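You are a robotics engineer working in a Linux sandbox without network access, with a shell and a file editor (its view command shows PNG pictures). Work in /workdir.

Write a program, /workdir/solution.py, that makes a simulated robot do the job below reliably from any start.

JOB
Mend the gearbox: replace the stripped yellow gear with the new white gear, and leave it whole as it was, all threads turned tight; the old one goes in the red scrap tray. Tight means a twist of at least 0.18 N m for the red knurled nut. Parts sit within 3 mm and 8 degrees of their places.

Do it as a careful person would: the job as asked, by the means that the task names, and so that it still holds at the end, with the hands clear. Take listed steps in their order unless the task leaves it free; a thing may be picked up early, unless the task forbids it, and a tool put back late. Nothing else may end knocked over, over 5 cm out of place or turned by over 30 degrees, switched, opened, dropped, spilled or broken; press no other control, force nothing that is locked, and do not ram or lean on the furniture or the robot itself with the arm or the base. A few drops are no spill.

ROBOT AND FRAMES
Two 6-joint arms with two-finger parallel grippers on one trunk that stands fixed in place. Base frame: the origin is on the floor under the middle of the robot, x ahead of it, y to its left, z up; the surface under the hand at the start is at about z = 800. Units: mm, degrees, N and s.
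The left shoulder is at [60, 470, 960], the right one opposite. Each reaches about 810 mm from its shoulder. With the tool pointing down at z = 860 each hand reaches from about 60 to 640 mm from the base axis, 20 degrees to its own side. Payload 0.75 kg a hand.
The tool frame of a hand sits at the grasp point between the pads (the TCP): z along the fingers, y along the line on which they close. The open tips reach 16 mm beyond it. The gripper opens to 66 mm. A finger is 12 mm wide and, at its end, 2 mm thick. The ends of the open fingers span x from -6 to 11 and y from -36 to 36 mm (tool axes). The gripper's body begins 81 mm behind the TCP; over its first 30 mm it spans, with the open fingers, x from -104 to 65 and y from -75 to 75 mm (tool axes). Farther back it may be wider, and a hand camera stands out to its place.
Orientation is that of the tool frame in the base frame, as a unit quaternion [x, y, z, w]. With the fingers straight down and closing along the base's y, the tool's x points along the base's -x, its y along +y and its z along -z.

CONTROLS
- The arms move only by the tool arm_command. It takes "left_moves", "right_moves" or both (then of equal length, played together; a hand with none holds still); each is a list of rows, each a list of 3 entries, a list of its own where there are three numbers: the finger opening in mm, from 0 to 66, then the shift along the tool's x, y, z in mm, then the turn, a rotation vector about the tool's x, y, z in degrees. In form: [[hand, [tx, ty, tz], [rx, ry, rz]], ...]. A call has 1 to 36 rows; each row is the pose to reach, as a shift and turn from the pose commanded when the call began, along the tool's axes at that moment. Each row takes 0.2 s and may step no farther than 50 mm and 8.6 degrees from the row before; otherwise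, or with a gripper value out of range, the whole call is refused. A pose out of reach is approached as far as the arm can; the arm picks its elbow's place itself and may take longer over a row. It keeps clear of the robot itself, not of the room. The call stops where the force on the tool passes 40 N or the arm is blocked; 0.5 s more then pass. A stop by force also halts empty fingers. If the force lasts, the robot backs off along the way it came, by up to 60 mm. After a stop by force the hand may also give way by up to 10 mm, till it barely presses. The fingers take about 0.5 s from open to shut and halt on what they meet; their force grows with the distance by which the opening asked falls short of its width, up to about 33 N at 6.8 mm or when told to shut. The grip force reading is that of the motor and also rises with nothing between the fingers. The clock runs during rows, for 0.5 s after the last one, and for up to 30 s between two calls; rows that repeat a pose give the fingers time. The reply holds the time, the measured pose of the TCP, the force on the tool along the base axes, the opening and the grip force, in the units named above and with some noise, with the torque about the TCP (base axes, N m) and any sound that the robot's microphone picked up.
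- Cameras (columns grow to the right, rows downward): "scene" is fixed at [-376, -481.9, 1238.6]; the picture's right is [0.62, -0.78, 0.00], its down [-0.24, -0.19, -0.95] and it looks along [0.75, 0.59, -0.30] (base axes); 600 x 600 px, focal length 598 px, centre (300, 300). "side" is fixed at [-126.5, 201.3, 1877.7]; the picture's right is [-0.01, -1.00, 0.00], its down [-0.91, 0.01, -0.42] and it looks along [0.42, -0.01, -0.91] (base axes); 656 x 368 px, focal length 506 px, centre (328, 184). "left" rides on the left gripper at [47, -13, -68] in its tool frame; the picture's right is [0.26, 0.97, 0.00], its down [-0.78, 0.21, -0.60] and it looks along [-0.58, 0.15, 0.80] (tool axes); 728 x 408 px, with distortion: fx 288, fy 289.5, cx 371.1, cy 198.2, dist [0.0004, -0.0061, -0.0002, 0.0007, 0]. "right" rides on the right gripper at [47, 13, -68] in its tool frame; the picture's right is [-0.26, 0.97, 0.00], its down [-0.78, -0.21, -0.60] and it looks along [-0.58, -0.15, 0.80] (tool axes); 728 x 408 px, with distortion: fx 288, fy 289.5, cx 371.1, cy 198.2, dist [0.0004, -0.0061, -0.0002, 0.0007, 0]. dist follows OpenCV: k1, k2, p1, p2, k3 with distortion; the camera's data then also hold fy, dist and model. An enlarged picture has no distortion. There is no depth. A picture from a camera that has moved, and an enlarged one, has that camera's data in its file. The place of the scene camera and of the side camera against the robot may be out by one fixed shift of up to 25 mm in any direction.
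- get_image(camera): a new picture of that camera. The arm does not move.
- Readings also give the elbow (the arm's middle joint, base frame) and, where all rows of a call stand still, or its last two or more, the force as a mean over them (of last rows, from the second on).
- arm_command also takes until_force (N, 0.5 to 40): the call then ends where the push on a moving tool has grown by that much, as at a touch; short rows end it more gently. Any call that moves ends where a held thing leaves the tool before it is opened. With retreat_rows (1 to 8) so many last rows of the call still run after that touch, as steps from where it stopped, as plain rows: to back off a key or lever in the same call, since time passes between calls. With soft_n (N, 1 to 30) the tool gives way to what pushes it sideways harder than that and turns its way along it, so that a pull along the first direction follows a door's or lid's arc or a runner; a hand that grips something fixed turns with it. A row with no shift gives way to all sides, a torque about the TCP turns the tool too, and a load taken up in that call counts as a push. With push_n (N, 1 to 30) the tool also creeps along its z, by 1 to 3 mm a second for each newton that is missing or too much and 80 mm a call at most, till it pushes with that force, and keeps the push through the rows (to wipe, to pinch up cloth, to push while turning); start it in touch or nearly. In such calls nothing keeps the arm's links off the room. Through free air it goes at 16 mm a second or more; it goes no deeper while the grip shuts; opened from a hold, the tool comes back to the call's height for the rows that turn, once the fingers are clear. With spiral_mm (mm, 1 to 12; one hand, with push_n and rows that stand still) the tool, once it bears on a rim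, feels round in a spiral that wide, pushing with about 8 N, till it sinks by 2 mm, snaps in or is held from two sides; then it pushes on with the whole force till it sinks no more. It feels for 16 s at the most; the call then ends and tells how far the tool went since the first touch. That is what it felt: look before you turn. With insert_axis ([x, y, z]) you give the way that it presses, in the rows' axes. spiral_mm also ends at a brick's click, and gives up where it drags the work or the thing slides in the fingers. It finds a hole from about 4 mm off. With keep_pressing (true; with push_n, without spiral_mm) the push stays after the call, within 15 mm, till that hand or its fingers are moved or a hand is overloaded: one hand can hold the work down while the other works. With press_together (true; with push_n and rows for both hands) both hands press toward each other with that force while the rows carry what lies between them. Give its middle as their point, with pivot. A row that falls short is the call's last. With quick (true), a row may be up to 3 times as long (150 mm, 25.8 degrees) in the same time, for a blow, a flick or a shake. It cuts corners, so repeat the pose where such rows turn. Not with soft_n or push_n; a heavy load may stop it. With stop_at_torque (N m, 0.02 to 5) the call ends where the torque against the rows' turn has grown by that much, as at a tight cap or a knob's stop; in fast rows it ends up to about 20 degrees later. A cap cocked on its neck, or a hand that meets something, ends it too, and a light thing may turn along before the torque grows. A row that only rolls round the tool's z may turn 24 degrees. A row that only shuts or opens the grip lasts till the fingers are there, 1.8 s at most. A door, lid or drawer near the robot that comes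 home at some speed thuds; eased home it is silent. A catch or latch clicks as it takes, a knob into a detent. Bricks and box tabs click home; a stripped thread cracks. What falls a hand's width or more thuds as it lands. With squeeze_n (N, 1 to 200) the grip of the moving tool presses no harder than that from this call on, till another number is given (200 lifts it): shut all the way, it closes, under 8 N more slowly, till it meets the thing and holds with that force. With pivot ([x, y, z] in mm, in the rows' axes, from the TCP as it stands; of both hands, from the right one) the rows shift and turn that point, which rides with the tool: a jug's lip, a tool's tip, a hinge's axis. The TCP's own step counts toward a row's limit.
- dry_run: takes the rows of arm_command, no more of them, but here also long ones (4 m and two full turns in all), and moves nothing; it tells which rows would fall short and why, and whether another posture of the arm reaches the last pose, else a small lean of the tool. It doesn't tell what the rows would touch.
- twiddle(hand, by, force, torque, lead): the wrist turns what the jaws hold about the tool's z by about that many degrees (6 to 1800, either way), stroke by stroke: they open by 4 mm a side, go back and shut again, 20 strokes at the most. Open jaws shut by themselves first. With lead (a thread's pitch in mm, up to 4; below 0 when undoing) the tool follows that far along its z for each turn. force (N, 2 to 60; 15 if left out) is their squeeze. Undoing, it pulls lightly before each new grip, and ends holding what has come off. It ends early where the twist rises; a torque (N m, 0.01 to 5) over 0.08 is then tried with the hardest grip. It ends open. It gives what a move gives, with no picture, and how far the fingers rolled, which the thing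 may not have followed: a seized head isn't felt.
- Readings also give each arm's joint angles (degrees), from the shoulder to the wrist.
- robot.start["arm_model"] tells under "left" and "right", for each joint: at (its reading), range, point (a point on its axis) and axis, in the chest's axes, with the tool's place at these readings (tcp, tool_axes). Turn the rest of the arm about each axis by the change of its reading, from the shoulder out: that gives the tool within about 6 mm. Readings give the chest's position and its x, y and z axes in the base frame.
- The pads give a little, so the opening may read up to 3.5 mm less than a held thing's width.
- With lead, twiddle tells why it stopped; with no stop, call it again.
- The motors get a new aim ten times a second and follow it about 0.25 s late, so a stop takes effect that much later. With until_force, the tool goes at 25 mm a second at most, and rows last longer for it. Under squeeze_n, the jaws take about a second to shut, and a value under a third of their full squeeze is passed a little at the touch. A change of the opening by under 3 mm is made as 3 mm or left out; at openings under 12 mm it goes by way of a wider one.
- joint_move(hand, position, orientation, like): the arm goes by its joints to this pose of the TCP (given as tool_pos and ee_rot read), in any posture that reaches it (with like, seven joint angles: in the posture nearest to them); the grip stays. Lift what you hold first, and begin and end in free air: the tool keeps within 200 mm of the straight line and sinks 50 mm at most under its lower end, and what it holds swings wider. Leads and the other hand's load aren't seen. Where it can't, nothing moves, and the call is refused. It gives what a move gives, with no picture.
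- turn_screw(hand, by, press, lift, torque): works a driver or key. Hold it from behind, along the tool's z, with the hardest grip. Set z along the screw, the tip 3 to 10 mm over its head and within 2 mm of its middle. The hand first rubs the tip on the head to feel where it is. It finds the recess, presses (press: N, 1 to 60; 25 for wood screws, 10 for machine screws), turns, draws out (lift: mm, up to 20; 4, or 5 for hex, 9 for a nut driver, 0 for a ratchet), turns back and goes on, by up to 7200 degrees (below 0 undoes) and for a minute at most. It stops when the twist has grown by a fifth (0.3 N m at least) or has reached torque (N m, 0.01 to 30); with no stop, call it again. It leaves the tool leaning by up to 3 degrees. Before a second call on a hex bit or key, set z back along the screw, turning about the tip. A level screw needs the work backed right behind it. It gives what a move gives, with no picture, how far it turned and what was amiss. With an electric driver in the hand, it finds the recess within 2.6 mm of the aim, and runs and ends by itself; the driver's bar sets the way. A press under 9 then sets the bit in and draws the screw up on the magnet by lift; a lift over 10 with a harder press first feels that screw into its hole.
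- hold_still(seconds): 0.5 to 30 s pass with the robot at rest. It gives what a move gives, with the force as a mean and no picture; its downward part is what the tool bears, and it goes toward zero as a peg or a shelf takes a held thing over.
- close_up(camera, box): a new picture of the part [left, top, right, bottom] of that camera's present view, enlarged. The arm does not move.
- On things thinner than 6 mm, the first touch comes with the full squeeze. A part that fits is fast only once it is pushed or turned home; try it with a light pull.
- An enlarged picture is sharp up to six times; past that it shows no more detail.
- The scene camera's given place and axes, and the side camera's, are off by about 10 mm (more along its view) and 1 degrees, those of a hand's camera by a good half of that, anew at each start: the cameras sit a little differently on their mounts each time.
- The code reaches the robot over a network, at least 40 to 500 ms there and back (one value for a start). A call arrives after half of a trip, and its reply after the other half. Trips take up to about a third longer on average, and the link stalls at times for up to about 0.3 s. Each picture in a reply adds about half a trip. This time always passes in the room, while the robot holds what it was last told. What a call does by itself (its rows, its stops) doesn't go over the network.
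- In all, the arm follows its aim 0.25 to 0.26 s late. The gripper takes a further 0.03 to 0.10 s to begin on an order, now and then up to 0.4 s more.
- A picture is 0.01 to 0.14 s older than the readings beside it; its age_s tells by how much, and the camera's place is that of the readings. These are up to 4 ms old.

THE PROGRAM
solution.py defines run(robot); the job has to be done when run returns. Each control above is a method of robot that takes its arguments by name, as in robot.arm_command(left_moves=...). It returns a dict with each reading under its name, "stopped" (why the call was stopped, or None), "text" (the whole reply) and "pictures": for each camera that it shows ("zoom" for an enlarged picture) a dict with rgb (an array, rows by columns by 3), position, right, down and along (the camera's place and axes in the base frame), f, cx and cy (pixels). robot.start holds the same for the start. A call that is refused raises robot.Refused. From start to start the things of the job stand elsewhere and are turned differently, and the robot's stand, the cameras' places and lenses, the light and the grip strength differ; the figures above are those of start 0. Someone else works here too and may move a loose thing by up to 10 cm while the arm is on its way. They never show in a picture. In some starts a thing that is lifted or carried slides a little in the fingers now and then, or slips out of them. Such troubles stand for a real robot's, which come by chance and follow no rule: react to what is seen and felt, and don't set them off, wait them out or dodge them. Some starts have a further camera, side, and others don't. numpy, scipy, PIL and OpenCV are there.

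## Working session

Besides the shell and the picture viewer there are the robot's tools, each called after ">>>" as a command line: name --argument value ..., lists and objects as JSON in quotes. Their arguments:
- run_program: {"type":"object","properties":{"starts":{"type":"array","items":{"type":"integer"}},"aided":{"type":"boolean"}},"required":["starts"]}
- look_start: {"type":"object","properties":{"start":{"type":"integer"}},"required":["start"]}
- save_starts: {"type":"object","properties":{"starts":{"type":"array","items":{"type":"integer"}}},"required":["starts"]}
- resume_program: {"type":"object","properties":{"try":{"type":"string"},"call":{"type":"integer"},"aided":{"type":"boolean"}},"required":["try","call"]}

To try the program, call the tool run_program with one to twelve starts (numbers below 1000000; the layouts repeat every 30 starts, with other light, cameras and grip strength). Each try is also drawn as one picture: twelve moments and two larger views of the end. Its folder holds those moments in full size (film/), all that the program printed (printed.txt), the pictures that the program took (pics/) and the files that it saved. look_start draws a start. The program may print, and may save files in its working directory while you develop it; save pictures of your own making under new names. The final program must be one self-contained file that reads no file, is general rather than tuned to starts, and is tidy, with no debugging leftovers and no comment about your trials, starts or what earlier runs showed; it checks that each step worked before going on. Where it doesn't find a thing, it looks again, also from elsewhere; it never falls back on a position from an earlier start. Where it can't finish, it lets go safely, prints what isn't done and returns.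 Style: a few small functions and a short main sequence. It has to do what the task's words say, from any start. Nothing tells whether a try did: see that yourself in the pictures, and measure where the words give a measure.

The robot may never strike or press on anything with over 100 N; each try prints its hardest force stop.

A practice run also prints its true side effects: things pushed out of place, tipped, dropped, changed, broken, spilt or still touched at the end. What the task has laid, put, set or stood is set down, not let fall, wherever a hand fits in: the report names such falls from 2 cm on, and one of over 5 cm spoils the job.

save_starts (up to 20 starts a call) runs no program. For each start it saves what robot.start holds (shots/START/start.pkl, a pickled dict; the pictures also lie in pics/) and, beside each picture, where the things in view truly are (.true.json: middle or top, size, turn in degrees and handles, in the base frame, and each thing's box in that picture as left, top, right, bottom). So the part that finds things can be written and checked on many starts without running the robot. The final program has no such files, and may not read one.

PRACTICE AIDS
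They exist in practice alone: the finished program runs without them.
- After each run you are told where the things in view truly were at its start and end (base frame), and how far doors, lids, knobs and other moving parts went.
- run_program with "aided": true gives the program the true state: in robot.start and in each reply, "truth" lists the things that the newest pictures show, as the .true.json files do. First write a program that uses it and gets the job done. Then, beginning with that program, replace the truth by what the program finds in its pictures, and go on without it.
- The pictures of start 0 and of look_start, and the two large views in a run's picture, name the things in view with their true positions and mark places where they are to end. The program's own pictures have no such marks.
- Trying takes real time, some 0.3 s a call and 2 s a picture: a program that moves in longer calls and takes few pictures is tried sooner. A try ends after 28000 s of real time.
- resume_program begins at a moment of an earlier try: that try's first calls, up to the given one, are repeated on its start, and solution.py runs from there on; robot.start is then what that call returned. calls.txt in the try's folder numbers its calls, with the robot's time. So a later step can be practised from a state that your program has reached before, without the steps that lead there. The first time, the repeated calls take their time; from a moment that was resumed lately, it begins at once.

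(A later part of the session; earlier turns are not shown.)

```bash
cd /workdir; head -12 runs/008_start20/printed.txt
```

```text
mode 0 j 0 dt 1.4 std [0.24 0.19 0.59 0.09 0.53 0.05]
  lag 0.00 0.10 0.20 0.30 0.39 0.30 0.35 0.23 0.13 0.01 -0.09 -0.18 -0.27 -0.17 -0.17 -0.18 -0.20 -0.24 -0.26 -0.15 -0.06 0.06 0.15 0.25 0.30
  j2  0.00 0.26 0.33 0.94 0.95 1.45 1.52 1.53 1.33 1.11 0.45 0.38 0.08 -0.04 -0.14 -0.18 -0.27 1.26 0.84 1.05 1.12 0.83 1.24 1.22 1.45
mode 0 j 3 dt 1.4 std [0.05 0.14 0.41 0.51 0.32 0.07]
  lag 0.00 0.00 0.05 0.22 0.10 0.25 0.19 0.03 -0.12 -0.17 -0.30 -0.45 0.03 -0.12 -0.27 -0.42 0.03 -0.11 -0.16 -0.01 0.14 0.17 0.32 0.06 0.21
  j2  0.00 -0.67 -0.68 -1.84 -1.90 -1.90 -0.75 -0.67 -0.99 -1.26 -1.16 -1.19 -1.25 -0.93 -1.05 -1.25 -1.28 -0.96 -1.27 -1.14 -1.17 -1.40 -1.46 -0.90 -0.90
mode 1.5 j 0 dt 1.2 std [0.3  0.18 0.54 0.1  0.42 0.11]
  lag 0.00 0.06 0.19 0.17 0.09 0.18 0.14 0.04 -0.08 -0.19 -0.29 -0.37 -0.45 -0.41 -0.37 -0.46 -0.47 -0.33 -0.29 -0.20 -0.09 0.00 0.12 0.18 0.18
  j2  0.00 0.71 0.50 -0.09 0.31 0.91 1.01 0.26 0.40 0.82 1.02 2.22 0.60 0.70 0.59 0.38 -0.13 0.21 0.89 0.10 -0.30 0.10 -0.11 -0.20 -0.11
mode 1.5 j 3 dt 1.3 std [0.04 0.2  0.54 0.51 0.41 0.14]
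  lag 0.00 0.30 0.02 -0.01 -0.02 -0.03 0.22 0.16 0.15 0.18 0.02 -0.09 -0.16 -0.11 -0.15 -0.12 -0.08 -0.00 0.13 0.05 0.07 0.27 0.20 0.08 0.24
  j2  0.00 0.02 1.02 1.03 0.70 0.63 0.71 0.19 2.13 1.10 1.59 0.86 0.40 0.84 1.12 1.31 0.20 0.99 0.71 -0.57 0.74 0.72 0.42 0.31 0.69
```

```bash
cd /workdir; ls; cat dev/geo.py
```

```text
dev
pics
runs
shots
solution.py
start0
view
import cv2
import numpy as np
from scipy.spatial import ConvexHull
from scipy.spatial.transform import Rotation

inv = np.linalg.inv
norm = np.linalg.norm


# ---------------------------------------------------------------- poses (4 x 4 matrices; mm, degrees)

def pose(shift=(0, 0, 0), turn=(0, 0, 0)):
    m = np.eye(4)
    m[:3, :3], m[:3, 3] = Rotation.from_rotvec(turn, degrees=True).as_matrix(), shift
    return m


def flat(x, y, z, yaw=0.0):
    return pose((x, y, z), (0, 0, yaw))


def from_axes(axes, shift):
    return pose(shift, Rotation.from_matrix(np.transpose(axes)).as_rotvec(degrees=True))


def turn_of(m):
    return Rotation.from_matrix(m[:3, :3]).as_rotvec(degrees=True)


def yaw_of(m):
    return np.degrees(np.arctan2(m[1, 0], m[0, 0]))


def tilt_of(m):
    return np.degrees(np.arccos(np.clip(m[2, 2], -1, 1)))


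def wrap(angle, period=360.0):
    return (angle + period / 2) % period - period / 2


def apply(m, points):
    return np.asarray(points, float) @ m[:3, :3].T + m[:3, 3]


def unit(v):
    return v / (norm(v, axis=-1, keepdims=True) + 1e-9)


def circle(radius, z, x=0.0, y=0.0, n=24):
    a = np.arange(n) * 2 * np.pi / n
    return np.c_[x + radius * np.cos(a), y + radius * np.sin(a), np.full(n, z)]


def corners(xs, ys, zs):
    return np.array([(x, y, z) for x in xs for y in ys for z in zs], float)


# ---------------------------------------------------------------- shapes

class Shape:
    """Edge samples to look for, and convex solids that hide what lies behind them."""

    def __init__(self):
        self.edges = np.zeros((0, 9))       # point, tangent, outward radius of a rounded edge
        self.solids = []

    def line(self, a, b, bulge=(0, 0, 0), step=2.0):
        a, b = np.array(a, float), np.array(b, float)
        n = max(1, round(norm(b - a) / step))
        points = a + (np.arange(n)[:, None] + 0.5) / n * (b - a)
        self.edges = np.r_[self.edges, np.c_[points, np.tile(np.r_[unit(b - a), bulge], (n, 1))]]

    def loop(self, points, step=2.0):
        for a, b in zip(points, np.roll(points, -1, 0)):
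            self.line(a, b, step=step)

    def solid(self, points):
        self.solids.append(ConvexHull(points).equations)

    def drum(self, radius, z0, z1, x=0.0, y=0.0):
        self.solid(np.r_[circle(radius, z0, x, y, 16), circle(radius, z1, x, y, 16)])

    def rod(self, radius, z0, z1, x=0.0, y=0.0, step=1.5):
        self.line((x, y, z0), (x, y, z1), (0, 0, radius), step)
        self.line((x, y, z0), (x, y, z1), (0, 0, -radius), step)
        self.drum(radius, z0, z1, x, y)

    def outline(self, eye):
        """Where the edges lie as seen from the eye, and which show: a rounded edge does only as a silhouette."""
        points, tangents, bulge = np.split(self.edges, 3, 1)
        side = np.cross(tangents, unit(points - eye))
        radius = norm(bulge, axis=1)
        facing = np.sum((unit(side) + tangents) * unit(bulge), 1)
        shows = (norm(side, axis=1) > 0.25) & ((radius == 0) | (np.abs(facing) > 0.72))
        return points + unit(side) * (np.sign(facing) * radius)[:, None], tangents, shows

    def hides(self, points, eye, margin):
        hidden = np.zeros(len(points), bool)
        for planes in self.solids:
            start = points @ planes[:, :3].T + planes[:, 3] - margin
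            rate = (eye - points) @ planes[:, :3].T
            t = -start / np.where(np.abs(rate) < 1e-9, 1e-9, rate)
            hidden |= np.where(rate < 0, t, 0).max(1).clip(0) < np.where(rate >= 0, t, 1).min(1).clip(None, 1)
        return hidden


# ---------------------------------------------------------------- pictures

class View:
    """One picture with its lens."""

    def __init__(self, picture):
        self.rgb = picture['rgb']
        self.size = np.array(self.rgb.shape[1::-1])
        self.focal = np.array([picture['f'], picture.get('fy', picture['f'])])
        self.centre = np.array([picture['cx'], picture['cy']]) - 0.5
        self.dist = np.array(picture.get('dist', np.zeros(5)), float)
        self.place = from_axes([picture[k] for k in ('right', 'down', 'along')], picture['position'])
        self.smooth = cv2.GaussianBlur(np.sqrt(self.rgb.astype(np.float32) + 8), (0, 0), 0.8)

    def project(self, points):
        xy = points[..., :2] / np.maximum(points[..., 2:], 1)
        x, y = np.moveaxis(xy.clip(-2, 2), -1, 0)
        k1, k2, p1, p2, k3 = self.dist
        r = x * x + y * y
        gain = r * (k1 + r * (k2 + r * k3))
        bend = np.stack([x * gain + 2 * p1 * x * y + p2 * (r + 2 * x * x),
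                         y * gain + 2 * p2 * x * y + p1 * (r + 2 * y * y)], -1)
        return (xy + bend) * self.focal + self.centre

    def inside(self, pixels, border=3):
        return np.all((pixels > border) & (pixels < self.size - 1 - border), -1)


def sample(image, pixels):
    pixels = pixels.astype(np.float32)
    return cv2.remap(image, pixels[..., 0], pixels[..., 1], cv2.INTER_LINEAR, borderMode=cv2.BORDER_REPLICATE)


def visible_edges(view, shape, place, others=()):
    """Edge points and tangents of a shape at `place` (camera frame) that the picture can show."""
    eye = inv(place)[:3, 3]
    points, tangents, keep = shape.outline(eye)
    seen = apply(place, points)
    keep &= view.inside(view.project(seen)) & (seen[:, 2] > 20) & ~shape.hides(points, eye, -0.35)
    for other, at, margin in others:
        keep &= ~other.hides(apply(inv(at), seen), inv(at)[:3, 3], margin)
    return points[keep], tangents[keep], keep


def image_normals(view, place, points, tangents):
    pixels = view.project(apply(place, points))
    along = unit(view.project(apply(place, points + 0.2 * tangents)) - pixels)
    return pixels, along[:, ::-1] * [1, -1]


def match_edges(view, pixels, normals, reach):
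    """For each sample, the offset along its normal to the likeliest edge, and that edge's strength."""
    steps = np.arange(-np.ceil(reach) - 2, np.ceil(reach) + 2.1, 0.5)
    spots = pixels[:, None] + steps[:, None] * normals[:, None]
    along = normals[:, None, ::-1] * [1, -1]
    before, on, after = (sample(view.smooth, spots + k * along) for k in (-1, 0, 1))
    across = norm((before + on + after)[:, 2:] - (before + on + after)[:, :-2], axis=2) / 3
    aslant = norm(after - before, axis=2)[:, 1:-1] / 2
    peak = (across[:, 1:-1] >= across[:, 2:]) & (across[:, 1:-1] > across[:, :-2])
    strength = ((across - aslant).clip(0)[:, 1:-1] * peak * view.inside(spots[:, 2:-2], 1))
    best = np.argmax(np.sqrt(strength) * np.exp(-1.5 * (steps[2:-2] / reach) ** 2), 1)
    rows = np.arange(len(best))
    a, b, c = (across[rows, best + k] for k in range(3))
    return steps[best + 2] + 0.25 * (c - a) / np.maximum(2 * b - a - c, 1e-6) * peak[rows, best], strength[rows, best]


def fit(views, shape, place, others=(), reaches=(8, 6, 4, 3, 2, 1.5), spread=(5, 3), anchor=None):
    """Move a shape till its edges lie on the pictures' edges. Returns its place and the share of edges found."""
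    anchor = place if anchor is None else anchor
    prior = np.diag(np.repeat(1 / np.array(spread, float) ** 2, 3))
    share = 0.0
    for reach in reaches:
        slopes, gaps, weights = [], [], []
        for view in views:
            points, tangents, _ = visible_edges(view, shape, place, others)
            if len(points) < 5:
                continue
            pixels, normals = image_normals(view, place, points, tangents)
            gap, strength = match_edges(view, pixels, normals, reach)
            moved = [view.project(apply(place @ pose(*np.split(d, 2)), points)) for d in np.eye(6) * 0.01]
            slopes.append(np.sum((np.array(moved) - pixels) * normals, 2).T / 0.01)
            gaps.append(gap)
            weights.append(strength / (strength + 0.15))
        if not gaps:
            return place, 0.0
        slopes, gaps, weights = np.concatenate(slopes), np.concatenate(gaps), np.concatenate(weights)
        back = inv(place) @ anchor
        step = np.zeros(6)
        for scale in np.geomspace(reach, reach / 3, 6):
            w = weights / (1 + ((gaps - slopes @ step) / scale) ** 2) ** 2 / (4 * scale ** 2)
            step = np.linalg.solve(slopes.T * w @ slopes + prior,
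                                   slopes.T * w @ gaps + prior @ np.r_[back[:3, 3], turn_of(back)])
        place = place @ pose(step[:3], step[3:])
        share = np.mean((np.abs(gaps - slopes @ step) < 1.0) & (weights > 0.3))
    return place, share


def edge_maps(view, slack):
    """For eight directions: whether an edge across that direction lies within `slack` pixels."""
    blur = cv2.GaussianBlur(view.smooth, (0, 0), 0.8)
    gx, gy = (cv2.Sobel(blur, cv2.CV_32F, *d) / 8 for d in ((1, 0), (0, 1)))
    xx, yy, xy = ((a * b).sum(2) for a, b in ((gx, gx), (gy, gy), (gx, gy)))
    size = np.sqrt(xx + yy)
    angle = np.arctan2(2 * xy, xx - yy)
    size = size ** 2 / (size ** 2 + 0.25 ** 2)
    disc = cv2.getStructuringElement(cv2.MORPH_ELLIPSE, (2 * slack + 1,) * 2)
    maps = [cv2.dilate(size * np.cos(angle - np.float32(k * np.pi / 4)).clip(0) ** 4, disc) for k in range(8)]
    return np.pad([cv2.blur(m, (slack + 1, slack + 1)) for m in maps], ((0, 0), (1, 1), (1, 1)), constant_values=0.3)


def search(view, shape, places, shifts, others=(), slack=3, keep=4):
    """The few best of all `places` moved by all `shifts` (camera frame), by the edges under their outline."""
    maps, found = edge_maps(view, slack), []
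    for place in places:
        points, tangents, _ = visible_edges(view, shape, place, others)
        if len(points) < 10:
            continue
        some = np.linspace(0, len(points) - 1, min(len(points), 200)).astype(int)
        _, normals = image_normals(view, place, points[some], tangents[some])
        way = np.round(np.arctan2(normals[:, 1], normals[:, 0]) * 8 / np.pi).astype(int) % 8
        pixels = view.project(apply(place, points[some]) + shifts[:, None])
        u, v = np.moveaxis((pixels + 1.5).clip(0, view.size + 1).astype(int), -1, 0)
        weight = 1 / np.sqrt(np.bincount(way)[way] + 5)
        score = maps[way, v, u] @ weight / weight.sum()
        for _ in range(keep):
            best = np.argmax(score)
            found.append((score[best], pose(shifts[best]) @ place))
            score[norm(pixels - pixels[best], axis=2).mean(1) < 2 * slack] = -1
    return [place for _, place in sorted(found, key=lambda f: -f[0])[:keep]]


def grid(*spans):
    """All points of a lattice; each span is (half width, step)."""
    return corners(*[np.arange(-(half // step), half // step + 1) * step for half, step in spans])
```

```bash
cd /workdir; cat dev/arm.py dev/exp.py; cat dev/m1.py dev/m2.py dev/m3.py dev/m3f.py dev/m4.py dev/tools.py dev/truth.py dev/mont.py
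```

```text
# ---------------------------------------------------------------- arms

JOINTS = [0, 1, 3, 4, 5, 6]
PLAY = np.array([0.3, 0.75, 0.6, 0.12, 0.27, 0.27])     # how far a joint's aim must lead it before it moves


def gap_between(a, b):
    """Shift and turn (base axes) that take pose a to pose b."""
    return np.r_[b[:3, 3] - a[:3, 3], turn_of(b @ inv(a))]


class Chain:
    """An arm's kinematics."""

    def __init__(self, model, chest):
        self.home = np.array(model['at'])[JOINTS]
        self.axes = unit(np.array(model['axis'])[JOINTS])
        self.points = np.array(model['point'])[JOINTS] + chest
        self.tool = from_axes(model['tool_axes'], np.add(model['tcp'], chest))

    def forward(self, q):
        m, axes, points = np.eye(4), [], []
        for axis, point, angle in zip(self.axes, self.points, q - self.home):
            axes.append(m[:3, :3] @ axis)
            points.append(apply(m, point))
            turn = pose(turn=axis * angle)
            turn[:3, 3] = point - turn[:3, :3] @ point
            m = m @ turn
        m = m @ self.tool
        return m, np.c_[np.radians(np.cross(axes, m[:3, 3] - np.array(points))), axes].T

    def inverse(self, goal, q):
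        q = np.array(q, float)
        for _ in range(30):
            m, slope = self.forward(q)
            step = np.linalg.solve(slope.T @ slope + 1e-3 * np.eye(6), slope.T @ gap_between(m, goal))
            q += step / max(1, np.abs(step).max() / 15)
            q[2] = max(q[2], 6)
            if np.abs(step).max() < 1e-3:
                break
        return q


class Arm:
    def __init__(self, robot, side):
        self.robot, self.side, self.opening = robot, side, 66.0
        self.chain = Chain(robot.start['arm_model'][side], robot.start['chest position'])
        self.note(robot.start)
        self.aim, self.droop = self.q.copy(), np.zeros(6)

    def note(self, reply):
        self.reply = reply
        turn = Rotation.from_quat(reply[self.side + '_ee_rot']).as_rotvec(degrees=True)
        self.read = pose(reply[self.side + '_tool_pos'], turn)
        q = np.array(reply[self.side + '_joint angles'])[JOINTS]
        m, slope = self.chain.forward(q)
        w = 1 / np.array([0.1, 0.1, 0.1, 0.05, 0.05, 0.05]) ** 2
        self.q = q + np.linalg.solve(slope.T * w @ slope + np.eye(6) / 0.04 ** 2, slope.T * w @ gap_between(m, self.read))
        self.width = reply[self.side + '_grip_width']

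    def send(self, aims, **options):
        start = inv(self.chain.forward(self.aim)[0])
        rows = [start @ self.chain.forward(q)[0] for q in aims]
        rows = [[self.opening, m[:3, 3].tolist(), turn_of(m).tolist()] for m in rows]
        self.note(self.robot.arm_command(**{self.side + '_moves': rows}, **options))
        self.aim = aims[-1]

    def follow(self, path, hold=2):
        before = self.q
        way = np.diff([before] + path, axis=0)
        lead = PLAY * np.clip(way * len(path) / 0.06, -1, 1)
        aims = [before + lead[0]] + list(path + lead) + [path[-1] + lead[-1]] * hold + [path[-1]]
        self.send([q + self.droop for q in aims])
        moved = np.abs(self.q - before) > 0.05
        self.peak = aims[-2] + self.droop - self.q
        self.droop = self.droop + moved * (path[-1] - self.q) * 0.5
import pickle
def upright(x,y,z,yaw): return flat(x,y,z,yaw)@pose(turn=(0,180,0))
def go(a,goal,step=20):
    m=a.chain.forward(a.q)[0]; g=gap_between(m,goal); n=int(max(2,norm(g[:3])/step+1,norm(g[3:])/5+1)); q=a.q; path=[]
    for k in np.arange(1,n+1)/n:
        t=pose(turn=g[3:]*k)@m; t[:3,3]=m[:3,3]+g[:3]*k
        q=a.chain.inverse(t,q); path.append(q)
    a.follow(path)
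LOG=[]
def run(robot):
    H=[t for t in robot.start['truth'] if t['name']=='gearbox housing'][0]
    x,y,_=H['centre']; yaw=H['yaw']; side='left' if y>0 else 'right'
    a=Arm(robot,side); b=Arm(robot,'right' if y>0 else 'left')
    go(b,upright(280,-300 if y>0 else 260,1080,0))
    y0=yaw+180 if side=='right' else yaw
    m=upright(x,y,945,y0); go(a,m); go(a,m)
    q0=a.aim.copy()
    np.set_printoptions(suppress=True,precision=2,linewidth=200)
    def to(j,d,mode):
        q=q0.copy(); q[j]+=d
        if mode=='jm':
            m=a.chain.forward(q)[0]
            a.note(robot.joint_move(hand=side,position=m[:3,3].tolist(),orientation=Rotation.from_matrix(m[:3,:3]).as_quat().tolist(),like=np.insert(q,2,0).tolist())); a.aim=q
        elif mode==0: a.send([q,q,q])
        else: a.send([q+[0,0,0,0,0,mode],q])
        return a.q.copy(),a.reply['t']
    for mode in (0,1.5,6,'jm'):
        for j,s in ((0,.1),(3,.15)):
            ks=list(range(0,7))+list(range(5,-7,-1))+list(range(-5,1))
            R=[to(j,k*s,mode) for k in ks]; Q=np.array([r[0] for r in R]); Q-=Q[0]
            print('mode',mode,'j',j,'dt %.1f'%((R[-1][1]-R[0][1])/len(ks)),'std',Q.std(0)); print('  lag',' '.join('%.2f'%x for x in np.array(ks)*s-Q[:,j])); print('  j2 ',' '.join('%.2f'%x for x in Q[:,2]))
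from tools import *
P='runs/005_start0/pics/'
def make(p):
    s=Shape(); r=p['round']; top=p['top']; L,W=85-r,40-r
    def line(a,b,bulge,n): s.line(a,b,bulge,norm(np.subtract(a,b))/n)
    for k in (1,-1):
        line((-80,k*W,top-r),(80,k*W,top-r),r*unit(np.array([0,k,1.])),80)
        line((k*L,-35,top-r),(k*L,35,top-r),r*unit(np.array([k,0,1.])),35)
        for j in (1,-1):
            s.loop(circle(p['sr'],top+p['sz'],k*p['sx'],j*p['sy'],16))
            line((k*L,j*W,8),(k*L,j*W,28),r*unit(np.array([k,j,0.])),10)
        for z0,z1,x,rr in((35,70,k*68,p['pr']),):
            s.rod(rr,z0,z1,x)
        s.loop(circle(p['hr'],81,k*p['h1'],0,16));s.loop(circle(p['hr'],81,k*p['h2'],0,16))
        line((-78,k*p['bw'],81),(78,k*p['bw'],81),(0,0,0),78);line((k*p['bl'],-10,81),(k*p['bl'],10,81),(0,0,0),10)
        line((-78,k*p['bw'],p['bz']),(78,k*p['bw'],p['bz']),(0,0,0),78)
    s.solid(np.r_[corners((-L,L),(-W,W),(top,)),corners((-85,85),(-W,W),(2,top-r)),corners((-L,L),(-40,40),(2,top-r))])
    s.solid(corners((-p['bl'],p['bl']),(-p['bw'],p['bw']),(p['bz'],81)))
    s.loop(circle(p['nr'],p['nz'],n=48),5); s.loop(circle(p['nb'],p['nz'],n=24)); s.drum(p['nr'],84,p['nz'])
    for x,z in((-30,35),(0,44),(30,53)): s.drum(23.5,z,z+9,x)
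    return s
par=dict(round=3,top=33,sr=3,sz=.2,sx=78,sy=32,pr=5.5,hr=3.65,h1=30,h2=68,bw=11,bl=79,bz=72,nr=13.3,nz=97,nb=3.2)
S=make(par)
H=flat(392,-71,809,-102)
G=[]
sets=[['021_right','022_zoom'],['024_right','026_zoom','027_zoom'],['029_right','030_zoom'],['033_right','034_zoom'],['037_right','038_zoom'],['040_right','041_zoom','042_zoom','043_zoom']]
def search(v,S,M):
    best=None
    for dx in range(-12,13,4):
        for dy in range(-12,13,4):
            M1,sh=fit([v],S,pose((dx,dy,0))@M,reaches=(6,4,2,1.5))
            if best is None or sh>best[1]: best=(M1,sh)
    return best
if __name__=='__main__':
  for st in sets:
    vs=[load(P+n) for n in st]
    M,sh=search(vs[0],S,inv(vs[0].place)@H)
    M,sh2=fit(vs,S,M)
    C=H@inv(M); E=inv(vs[0].place)@C
    print(st[0],round(sh,2),round(sh2,2),'true-read',C[:3,3]-vs[0].place[:3,3],turn_of(C@inv(vs[0].place)))
    G.append([vs,M])
  for d,fs in (('003',['002_zoom']),('003',['004_zoom'])):
    vs=[load(glob.glob(f'runs/{d}_start0/pics/')[0]+n) for n in fs]
    best=None
    for dx in range(-30,31,3):
        for dy in range(-30,31,3):
            M1,sh=fit(vs,S,pose((dx,dy,0))@inv(vs[0].place)@H,reaches=(8,3))
            if best is None or sh>best[1]: best=(M1,sh)
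    M,sh=fit(vs,S,best[0],spread=(20,3)); print(fs,sh); G.append([vs,M])
  par=bundle(G,make,par,[k for k in par if k not in('h2',)])
  pickle.dump((G,par),open('dev/m1.pkl','wb'))
  S=make(par)
  mont([draw(g[0][-1],[(S,g[1])]) for g in (G[0],G[2],G[4],G[5])],2,w=900)
from tools import *
P='runs/005_start0/pics/'
def nominal(s,side):
    d=pickle.load(open(f'shots/{s}/start.pkl','rb'))
    tool=pose(d[side+'_tool_pos'],Rotation.from_quat(d[side+'_ee_rot']).as_rotvec(degrees=True))
    v=View(d['pictures'][side]); return v,inv(v.place)@tool
if __name__=='__main__':
  for s in (0,1,2,3,7):
    for side in ('left','right'):
        v,M=nominal(s,side); print(s,side,inv(M)[:3,3],inv(M)[:3,2],v.focal,v.centre,v.size,v.dist)
  v,M0=nominal(0,'right')
  pts={'A':[(66,-1,371,232),(66,1,637,165),(22,-1,451,212),(22,1,542,187)],'B':[(66,-1,387,261),(66,1,640,205),(22,-1,465,241),(22,1,548,225)],'W':[(66,-1,353,298),(66,1,672,230),(22,-1,443,278)],'C':[(66,1,815,252),(22,-1,330,355),(22,1,610,298),(66,-1,180,385)]}
  lines={'L':[(66,-1,333,560),(66,1,821,560),(22,-1,443,560),(22,1,661,560)],'S':[(66,-1,105,385),(66,1,1000,205),(22,-1,225,370),(22,1,765,256)]}
  def pr(M,X,o,k): return (v.project(apply(M,[X[0],k*(o/2+X[1]),X[2]]))+.5)*1.3736
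  def res(x):
    M=M0@pose(x[:3],x[3:6]); X=dict(zip('ABWCLS',x[6:].reshape(6,3)));r=list(x[:3]/3)+list(x[3:6]/.3)
    r+=[(X['B'][0]+6)*3,(X['B'][2]-16)*3,(X['A'][2]-16)*3,X['L'][2]+30,X['S'][2]+30]
    for n,l in pts.items():
        for o,k,a,b in l: r+=list((pr(M,X[n],o,k)-[a,b])/2)
    for n,l in lines.items():
        for o,k,a,b in l:
            p=pr(M,X['B'] if n=='L' else X['A']+[0,2,0],o,k);q=pr(M,X[n],o,k);t=unit(q-p); r.append((t[0]*(b-p[1])-t[1]*(a-p[0]))/2)
    return r
  r=least_squares(res,np.r_[np.zeros(6),6,0,16,-6,0,16,0,0,0,20,0,-40,-10,0,-30,20,15,-30])
  print(r.x[:6]);print(dict(zip('ABWCLS',r.x[6:].reshape(6,3).round(1).tolist())));print(r.fun.round(1))
from tools import *
from m2 import nominal
P='runs/005_start0/pics/'
def fingers(p,o=66):
    s=Shape()
    for k in (1,-1):
        f=lambda x,y,z:(x,k*(o/2+y),z)
        def line(a,b,n): s.line(f(*a),f(*b),step=norm(np.subtract(a,b))/n)
        line((p['ax'],p['ty'],p['az']),(p['bx'],p['ty'],p['bz']),12)
        line((p['bx'],p['ty'],p['bz']),(p['lx'],p['ly'],-30),30)
        line((p['sx0'],p['sy0'],15),(p['sx'],p['sy'],-15),20)
    return s
par=dict(ax=3.8,bx=-6,az=16,bz=16,ty=.4,lx=-23.8,ly=5.1,sx0=4,sy0=3,sx=10.1,sy=15)
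S=fingers(par,66)
out=[]
for s in range(30):
    for side in ('left','right'):
        v,M=nominal(s,side)
        c=search(v,S,[M@pose((2.75,0,2.7))],grid((14,1.4),(14,1.4),(16,2)))
        best=max((fit([v],S,m,spread=(5,.6)) for m in c),key=lambda f:f[1])
        out.append((s,side,v,M,best[0],best[1]))
print(np.array([o[5] for o in out]))
def stats(Ms):
    A=np.array([np.r_[(inv(o[3])@m)[:3,3],turn_of(inv(o[3])@m),inv(m)[:3,3]] for o,m in zip(out,Ms)])
    for k in (0,1): print(A[k::2].mean(0),A[k::2].std(0),abs(A[k::2,:3]).max(0))
stats([o[4] for o in out])
# joint fit: geometry + poses with zero-mean prior, plus other openings of start 0
G=[[[(o[2],66)],o[4],o[3]] for o in out]
G[0][0]+=[(load(P+n),o) for n,o in (('002_left',66),('014_left',45.1),('016_left',22.1),('007_zoom',66),('010_zoom',66))]
G[1][0]+=[(load(P+n),o) for n,o in (('047_right',66),('051_right',45.1),('053_right',22.1),('030_zoom',66),('034_zoom',66))]
free=list(par)
for reach in (5,4,3,2,2,1.5,1.5,1.5):
    N=len(G)*6+len(free); A=np.zeros((N,N)); b=np.zeros(N); inl=[]
    for i,(vs,M,M0) in enumerate(G):
        eye=inv(M)[:3,3]
        for v,o in vs:
            S=fingers(par,o); p,t,keep=visible_edges(v,S,M)
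            px,n=image_normals(v,M,p,t); g,st=match_edges(v,px,n,reach)
            J=np.zeros((len(p),N))
            for j,d in enumerate(np.eye(6)*.01): J[:,i*6+j]=np.sum((v.project(apply(M@pose(d[:3],d[3:]),p))-px)*n,1)/.01
            for j,k in enumerate(free): J[:,len(G)*6+j]=np.sum((v.project(apply(M,fingers({**par,k:par[k]+.01},o).edges[keep,:3]))-px)*n,1)/.01
            w=st/(st+.15)/(1+(g/(reach/3))**2)**2*(3 if o!=66 else 1); A+=J.T*w@J; b+=J.T*w@g; inl+=list(abs(g)<.5)
        back=inv(M)@M0; pr=1/np.array([4,4,4,.4,.4,.4])**2
        A[i*6:i*6+6,i*6:i*6+6]+=np.diag(pr); b[i*6:i*6+6]+=pr*np.r_[back[:3,3],turn_of(back)]
    x=np.linalg.solve(A+np.eye(N)*.01,b)
    for i,g in enumerate(G): g[1]=g[1]@pose(x[i*6:i*6+3],x[i*6+3:i*6+6])
    for j,k in enumerate(free): par[k]+=x[len(G)*6+j]
print({k:round(float(v),2) for k,v in par.items()},np.mean(inl),np.sqrt(np.diag(inv(A+np.eye(N)*.01)))[-len(free):])
stats([g[1] for g in G])
pickle.dump((par,[g[1] for g in G]),open('dev/m3.pkl','wb'))
mont([draw(v,[(fingers(par,o),G[i][1])]) for i,k in((0,2),(0,3),(1,3),(1,4)) for v,o in [G[i][0][k]]],2,w=700)
from geo import *
def fingers(o=66):
    s=Shape()
    for k in (1,-1):
        f=lambda x,y,z:(x,k*(o/2+y),z)
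        s.line(f(8,-.1,15.55),f(-1.26,-.1,15.55),step=.8); s.line(f(-1.26,-.1,15.55),f(-17.42,4.32,-30),step=1.6); s.line(f(8.7,2.13,15),f(14.84,14.96,-15),step=1.6)
    return s
FING=fingers()
from tools import *
P='runs/005_start0/pics/'
def cogs(n,root,tip,wr,wt,z,ph=0):
    a=np.radians(np.arange(n)[:,None]*360/n+ph); r=np.array([root,tip,tip,root]); a=a+np.array([-wr/root,-wt/tip,wt/tip,wr/root])/2
    return np.stack([r*np.cos(a),r*np.sin(a),a*0+z],-1).reshape(-1,3)
def make(p,n=36):
    s=Shape()
    for P_ in (cogs(n,p['r0'],p['r1'],p['w0'],p['w1'],p['h']),cogs(12,p['q0'],p['q1'],p['v0'],p['v1'],18,p['ph'])):
        for i,(a,b) in enumerate(zip(P_,np.roll(P_,-1,0))): s.line(a,b,step=norm(b-a)/(2 if i%2==0 else 1))
    s.loop(circle(p['b'],18))
    s.drum(p['q0']+1,p['h'],18)
    return s
par=dict(r0=20,r1=22.5,w0=2.5,w1=1,h=8,q0=5.7,q1=8.2,v0=2.5,v1=1,ph=0,b=3.3)
W=flat(316,196,809,83)
if __name__=='__main__':
  G=[]
  for f in [P+'003_zoom',P+'007_zoom',P+'010_zoom','runs/003_start0/pics/006_zoom']:
    v=load(f); res=[]
    for n in (34,36,38,40):
        S=make(par,n); M=inv(v.place)@W
        c=search(v,S,[M@flat(0,0,0,a) for a in np.arange(0,30,2.)],grid((14,.5),(14,.5),(14,3)),slack=5,keep=6)
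        res.append(max((fit([v],S,m,reaches=(10,8,6,4,3,2),spread=(10,5)) for m in c),key=lambda f:f[1]))
    print([round(r[1],2) for r in res],(v.place@res[1][0])[:3,3],turn_of(v.place@res[1][0])); G.append([[v],res[1][0]])
  par=bundle(G,make,par,[k for k in par if k!='r1'],reaches=(8,6,5,4,3,2,2,2))
  mont([draw(g[0][0],[(make(par),g[1])]) for g in G],2,w=800)
import sys,json,pickle,glob,os
sys.path.insert(0,'/workdir/dev')
from geo import *
from mont import mont
from scipy.optimize import least_squares
np.set_printoptions(suppress=True,linewidth=200,precision=2)
def load(f):
    c=json.load(open(f+'.json')); c['rgb']=cv2.imread(f+'.png')[...,::-1].copy(); return View(c)
def draw(view,items,others=(),s=2):
    im=cv2.resize(view.rgb[...,::-1],None,fx=s,fy=s,interpolation=cv2.INTER_CUBIC)
    for k,(shape,place) in enumerate(items):
        oth=list(others)+[(a,b,0) for j,(a,b) in enumerate(items) if j!=k]
        p,t,_=visible_edges(view,shape,place,oth)
        if len(p)==0: continue
        px,n=image_normals(view,place,p,t); g,st=match_edges(view,px,n,1.5)
        for u,gg,ss in zip(px,g,st):
            ok=abs(gg)<1 and ss>.065
            cv2.circle(im,tuple(np.round(((u+.5)*s-.5)*8).astype(int).tolist()),8,(0,255,0) if ok else (255,0,255),-1,cv2.LINE_AA,3)
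    return im
def bundle(groups,make,par,free,reaches=(4,3,2,2,1.5,1.5),others=lambda i,M:()):
    """groups: list of [views, place]; make(par)->Shape; refines places and free params"""
    par=dict(par)
    for reach in reaches:
        S=make(par); S1=[make({**par,k:par[k]+.01}) for k in free]
        for s in S1: assert len(s.edges)==len(S.edges)
        rows=[];gaps=[];ws=[]
        for i,(views,M) in enumerate(groups):
            eye=inv(M)[:3,3]
            for v in views:
                p,t,keep=visible_edges(v,S,M,others(i,M))
                if len(p)<5: continue
                px,n=image_normals(v,M,p,t); g,st=match_edges(v,px,n,reach)
                J=np.zeros((len(p),len(groups)*6+len(free)))
                for j,d in enumerate(np.eye(6)*.01): J[:,i*6+j]=np.sum((v.project(apply(M@pose(d[:3],d[3:]),p))-px)*n,1)/.01
                for j,s in enumerate(S1): J[:,len(groups)*6+j]=np.sum((v.project(apply(M,s.outline(eye)[0][keep]))-px)*n,1)/.01
                rows.append(J);gaps.append(g);ws.append(st/(st+.15))
        J=np.vstack(rows);g=np.concatenate(gaps);w0=np.concatenate(ws);x=np.zeros(J.shape[1])
        for sc in np.geomspace(reach,reach/3,6):
            w=w0/(1+((g-J@x)/sc)**2)**2
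            A=J.T*w@J+np.eye(len(x))*.5; x=np.linalg.solve(A,J.T*w@g)
        for i,gr in enumerate(groups): gr[1]=gr[1]@pose(x[i*6:i*6+3],x[i*6+3:i*6+6])
        for j,k in enumerate(free): par[k]+=x[len(groups)*6+j]
    sd=np.sqrt(np.diag(inv(A)))[len(groups)*6:]*.5
    print(' '.join('%s=%.2f(%.2f)'%(k,par[k],s) for k,s in zip(free,sd)),'inl %.2f'%np.mean(abs(g-J@x)<1))
    return par
import json,glob
def truth(s):
    T={}
    for f in glob.glob(f'/workdir/shots/{s}/pics/*.true.json'):
        for t in json.load(open(f))['things']: T[t['name']]=t
    return T
import sys,cv2,numpy as np,os
def mont(fs,cols,out='/workdir/view/a.png',w=728):
    ims=[]
    for f in fs:
        i=cv2.imread(f) if isinstance(f,str) else f
        i=cv2.resize(i,(w,int(w*408/728)) if i.shape[1]!=i.shape[0] else (w,w),interpolation=cv2.INTER_AREA if i.shape[1]>w else cv2.INTER_CUBIC)
        if isinstance(f,str): cv2.putText(i,os.path.basename(f)[:-4],(5,16),0,.5,(255,0,255),1)
        ims.append(i)
    h=max(i.shape[0] for i in ims)
    ims=[np.pad(i,((0,h-i.shape[0]),(0,0),(0,0))) for i in ims]
    while len(ims)%cols: ims.append(ims[0]*0)
    cv2.imwrite(out,np.vstack([np.hstack(ims[k:k+cols]) for k in range(0,len(ims),cols)]))
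if __name__=='__main__':
    mont(sys.argv[3:],int(sys.argv[1]),w=int(sys.argv[2]))
```

View /workdir/start0/pics/000_right.png

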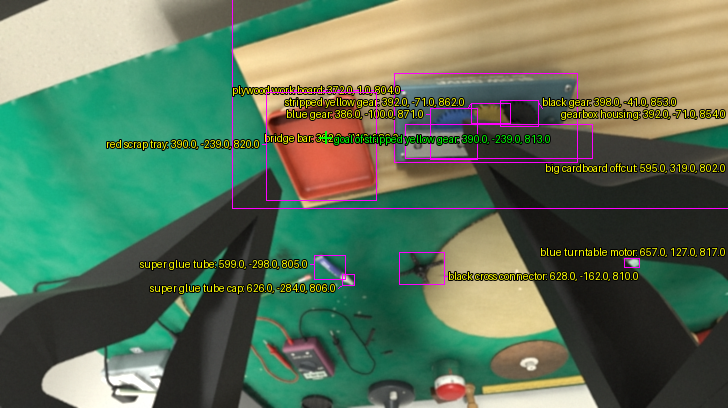

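```bash
cd /workdir; ls runs runs/005_start0/pics | head -80; P=runs/005_start0/pics; python3 dev/mont.py 2 728 $P/021_right.png $P/022_zoom.png $P/024_right.png $P/026_zoom.png $P/040_right.png $P/041_zoom.png
```

```text
runs:
003_start0
004_start0
005_start0
006_start0
006_start20
007_start0
007_start20
008_start20

runs/005_start0/pics:
000_left.json
000_left.png
000_right.json
000_right.png
000_scene.json
000_scene.png
000_side.json
000_side.png
002_left.json
002_left.png
003_zoom.json
003_zoom.png
005_left.json
005_left.png
007_zoom.json
007_zoom.png
009_left.json
009_left.png
010_zoom.json
010_zoom.png
014_left.json
014_left.png
016_left.json
016_left.png
019_left.json
019_left.png
021_right.json
021_right.png
022_zoom.json
022_zoom.png
024_right.json
024_right.png
026_zoom.json
026_zoom.png
027_zoom.json
027_zoom.png
029_right.json
029_right.png
030_zoom.json
030_zoom.png
033_right.json
033_right.png
034_zoom.json
034_zoom.png
037_right.json
037_right.png
038_zoom.json
038_zoom.png
040_right.json
040_right.png
041_zoom.json
041_zoom.png
042_zoom.json
042_zoom.png
043_zoom.json
043_zoom.png
047_right.json
047_right.png
048_zoom.json
048_zoom.png
051_right.json
051_right.png
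053_right.json
053_right.png
055_right.json
055_right.png
```

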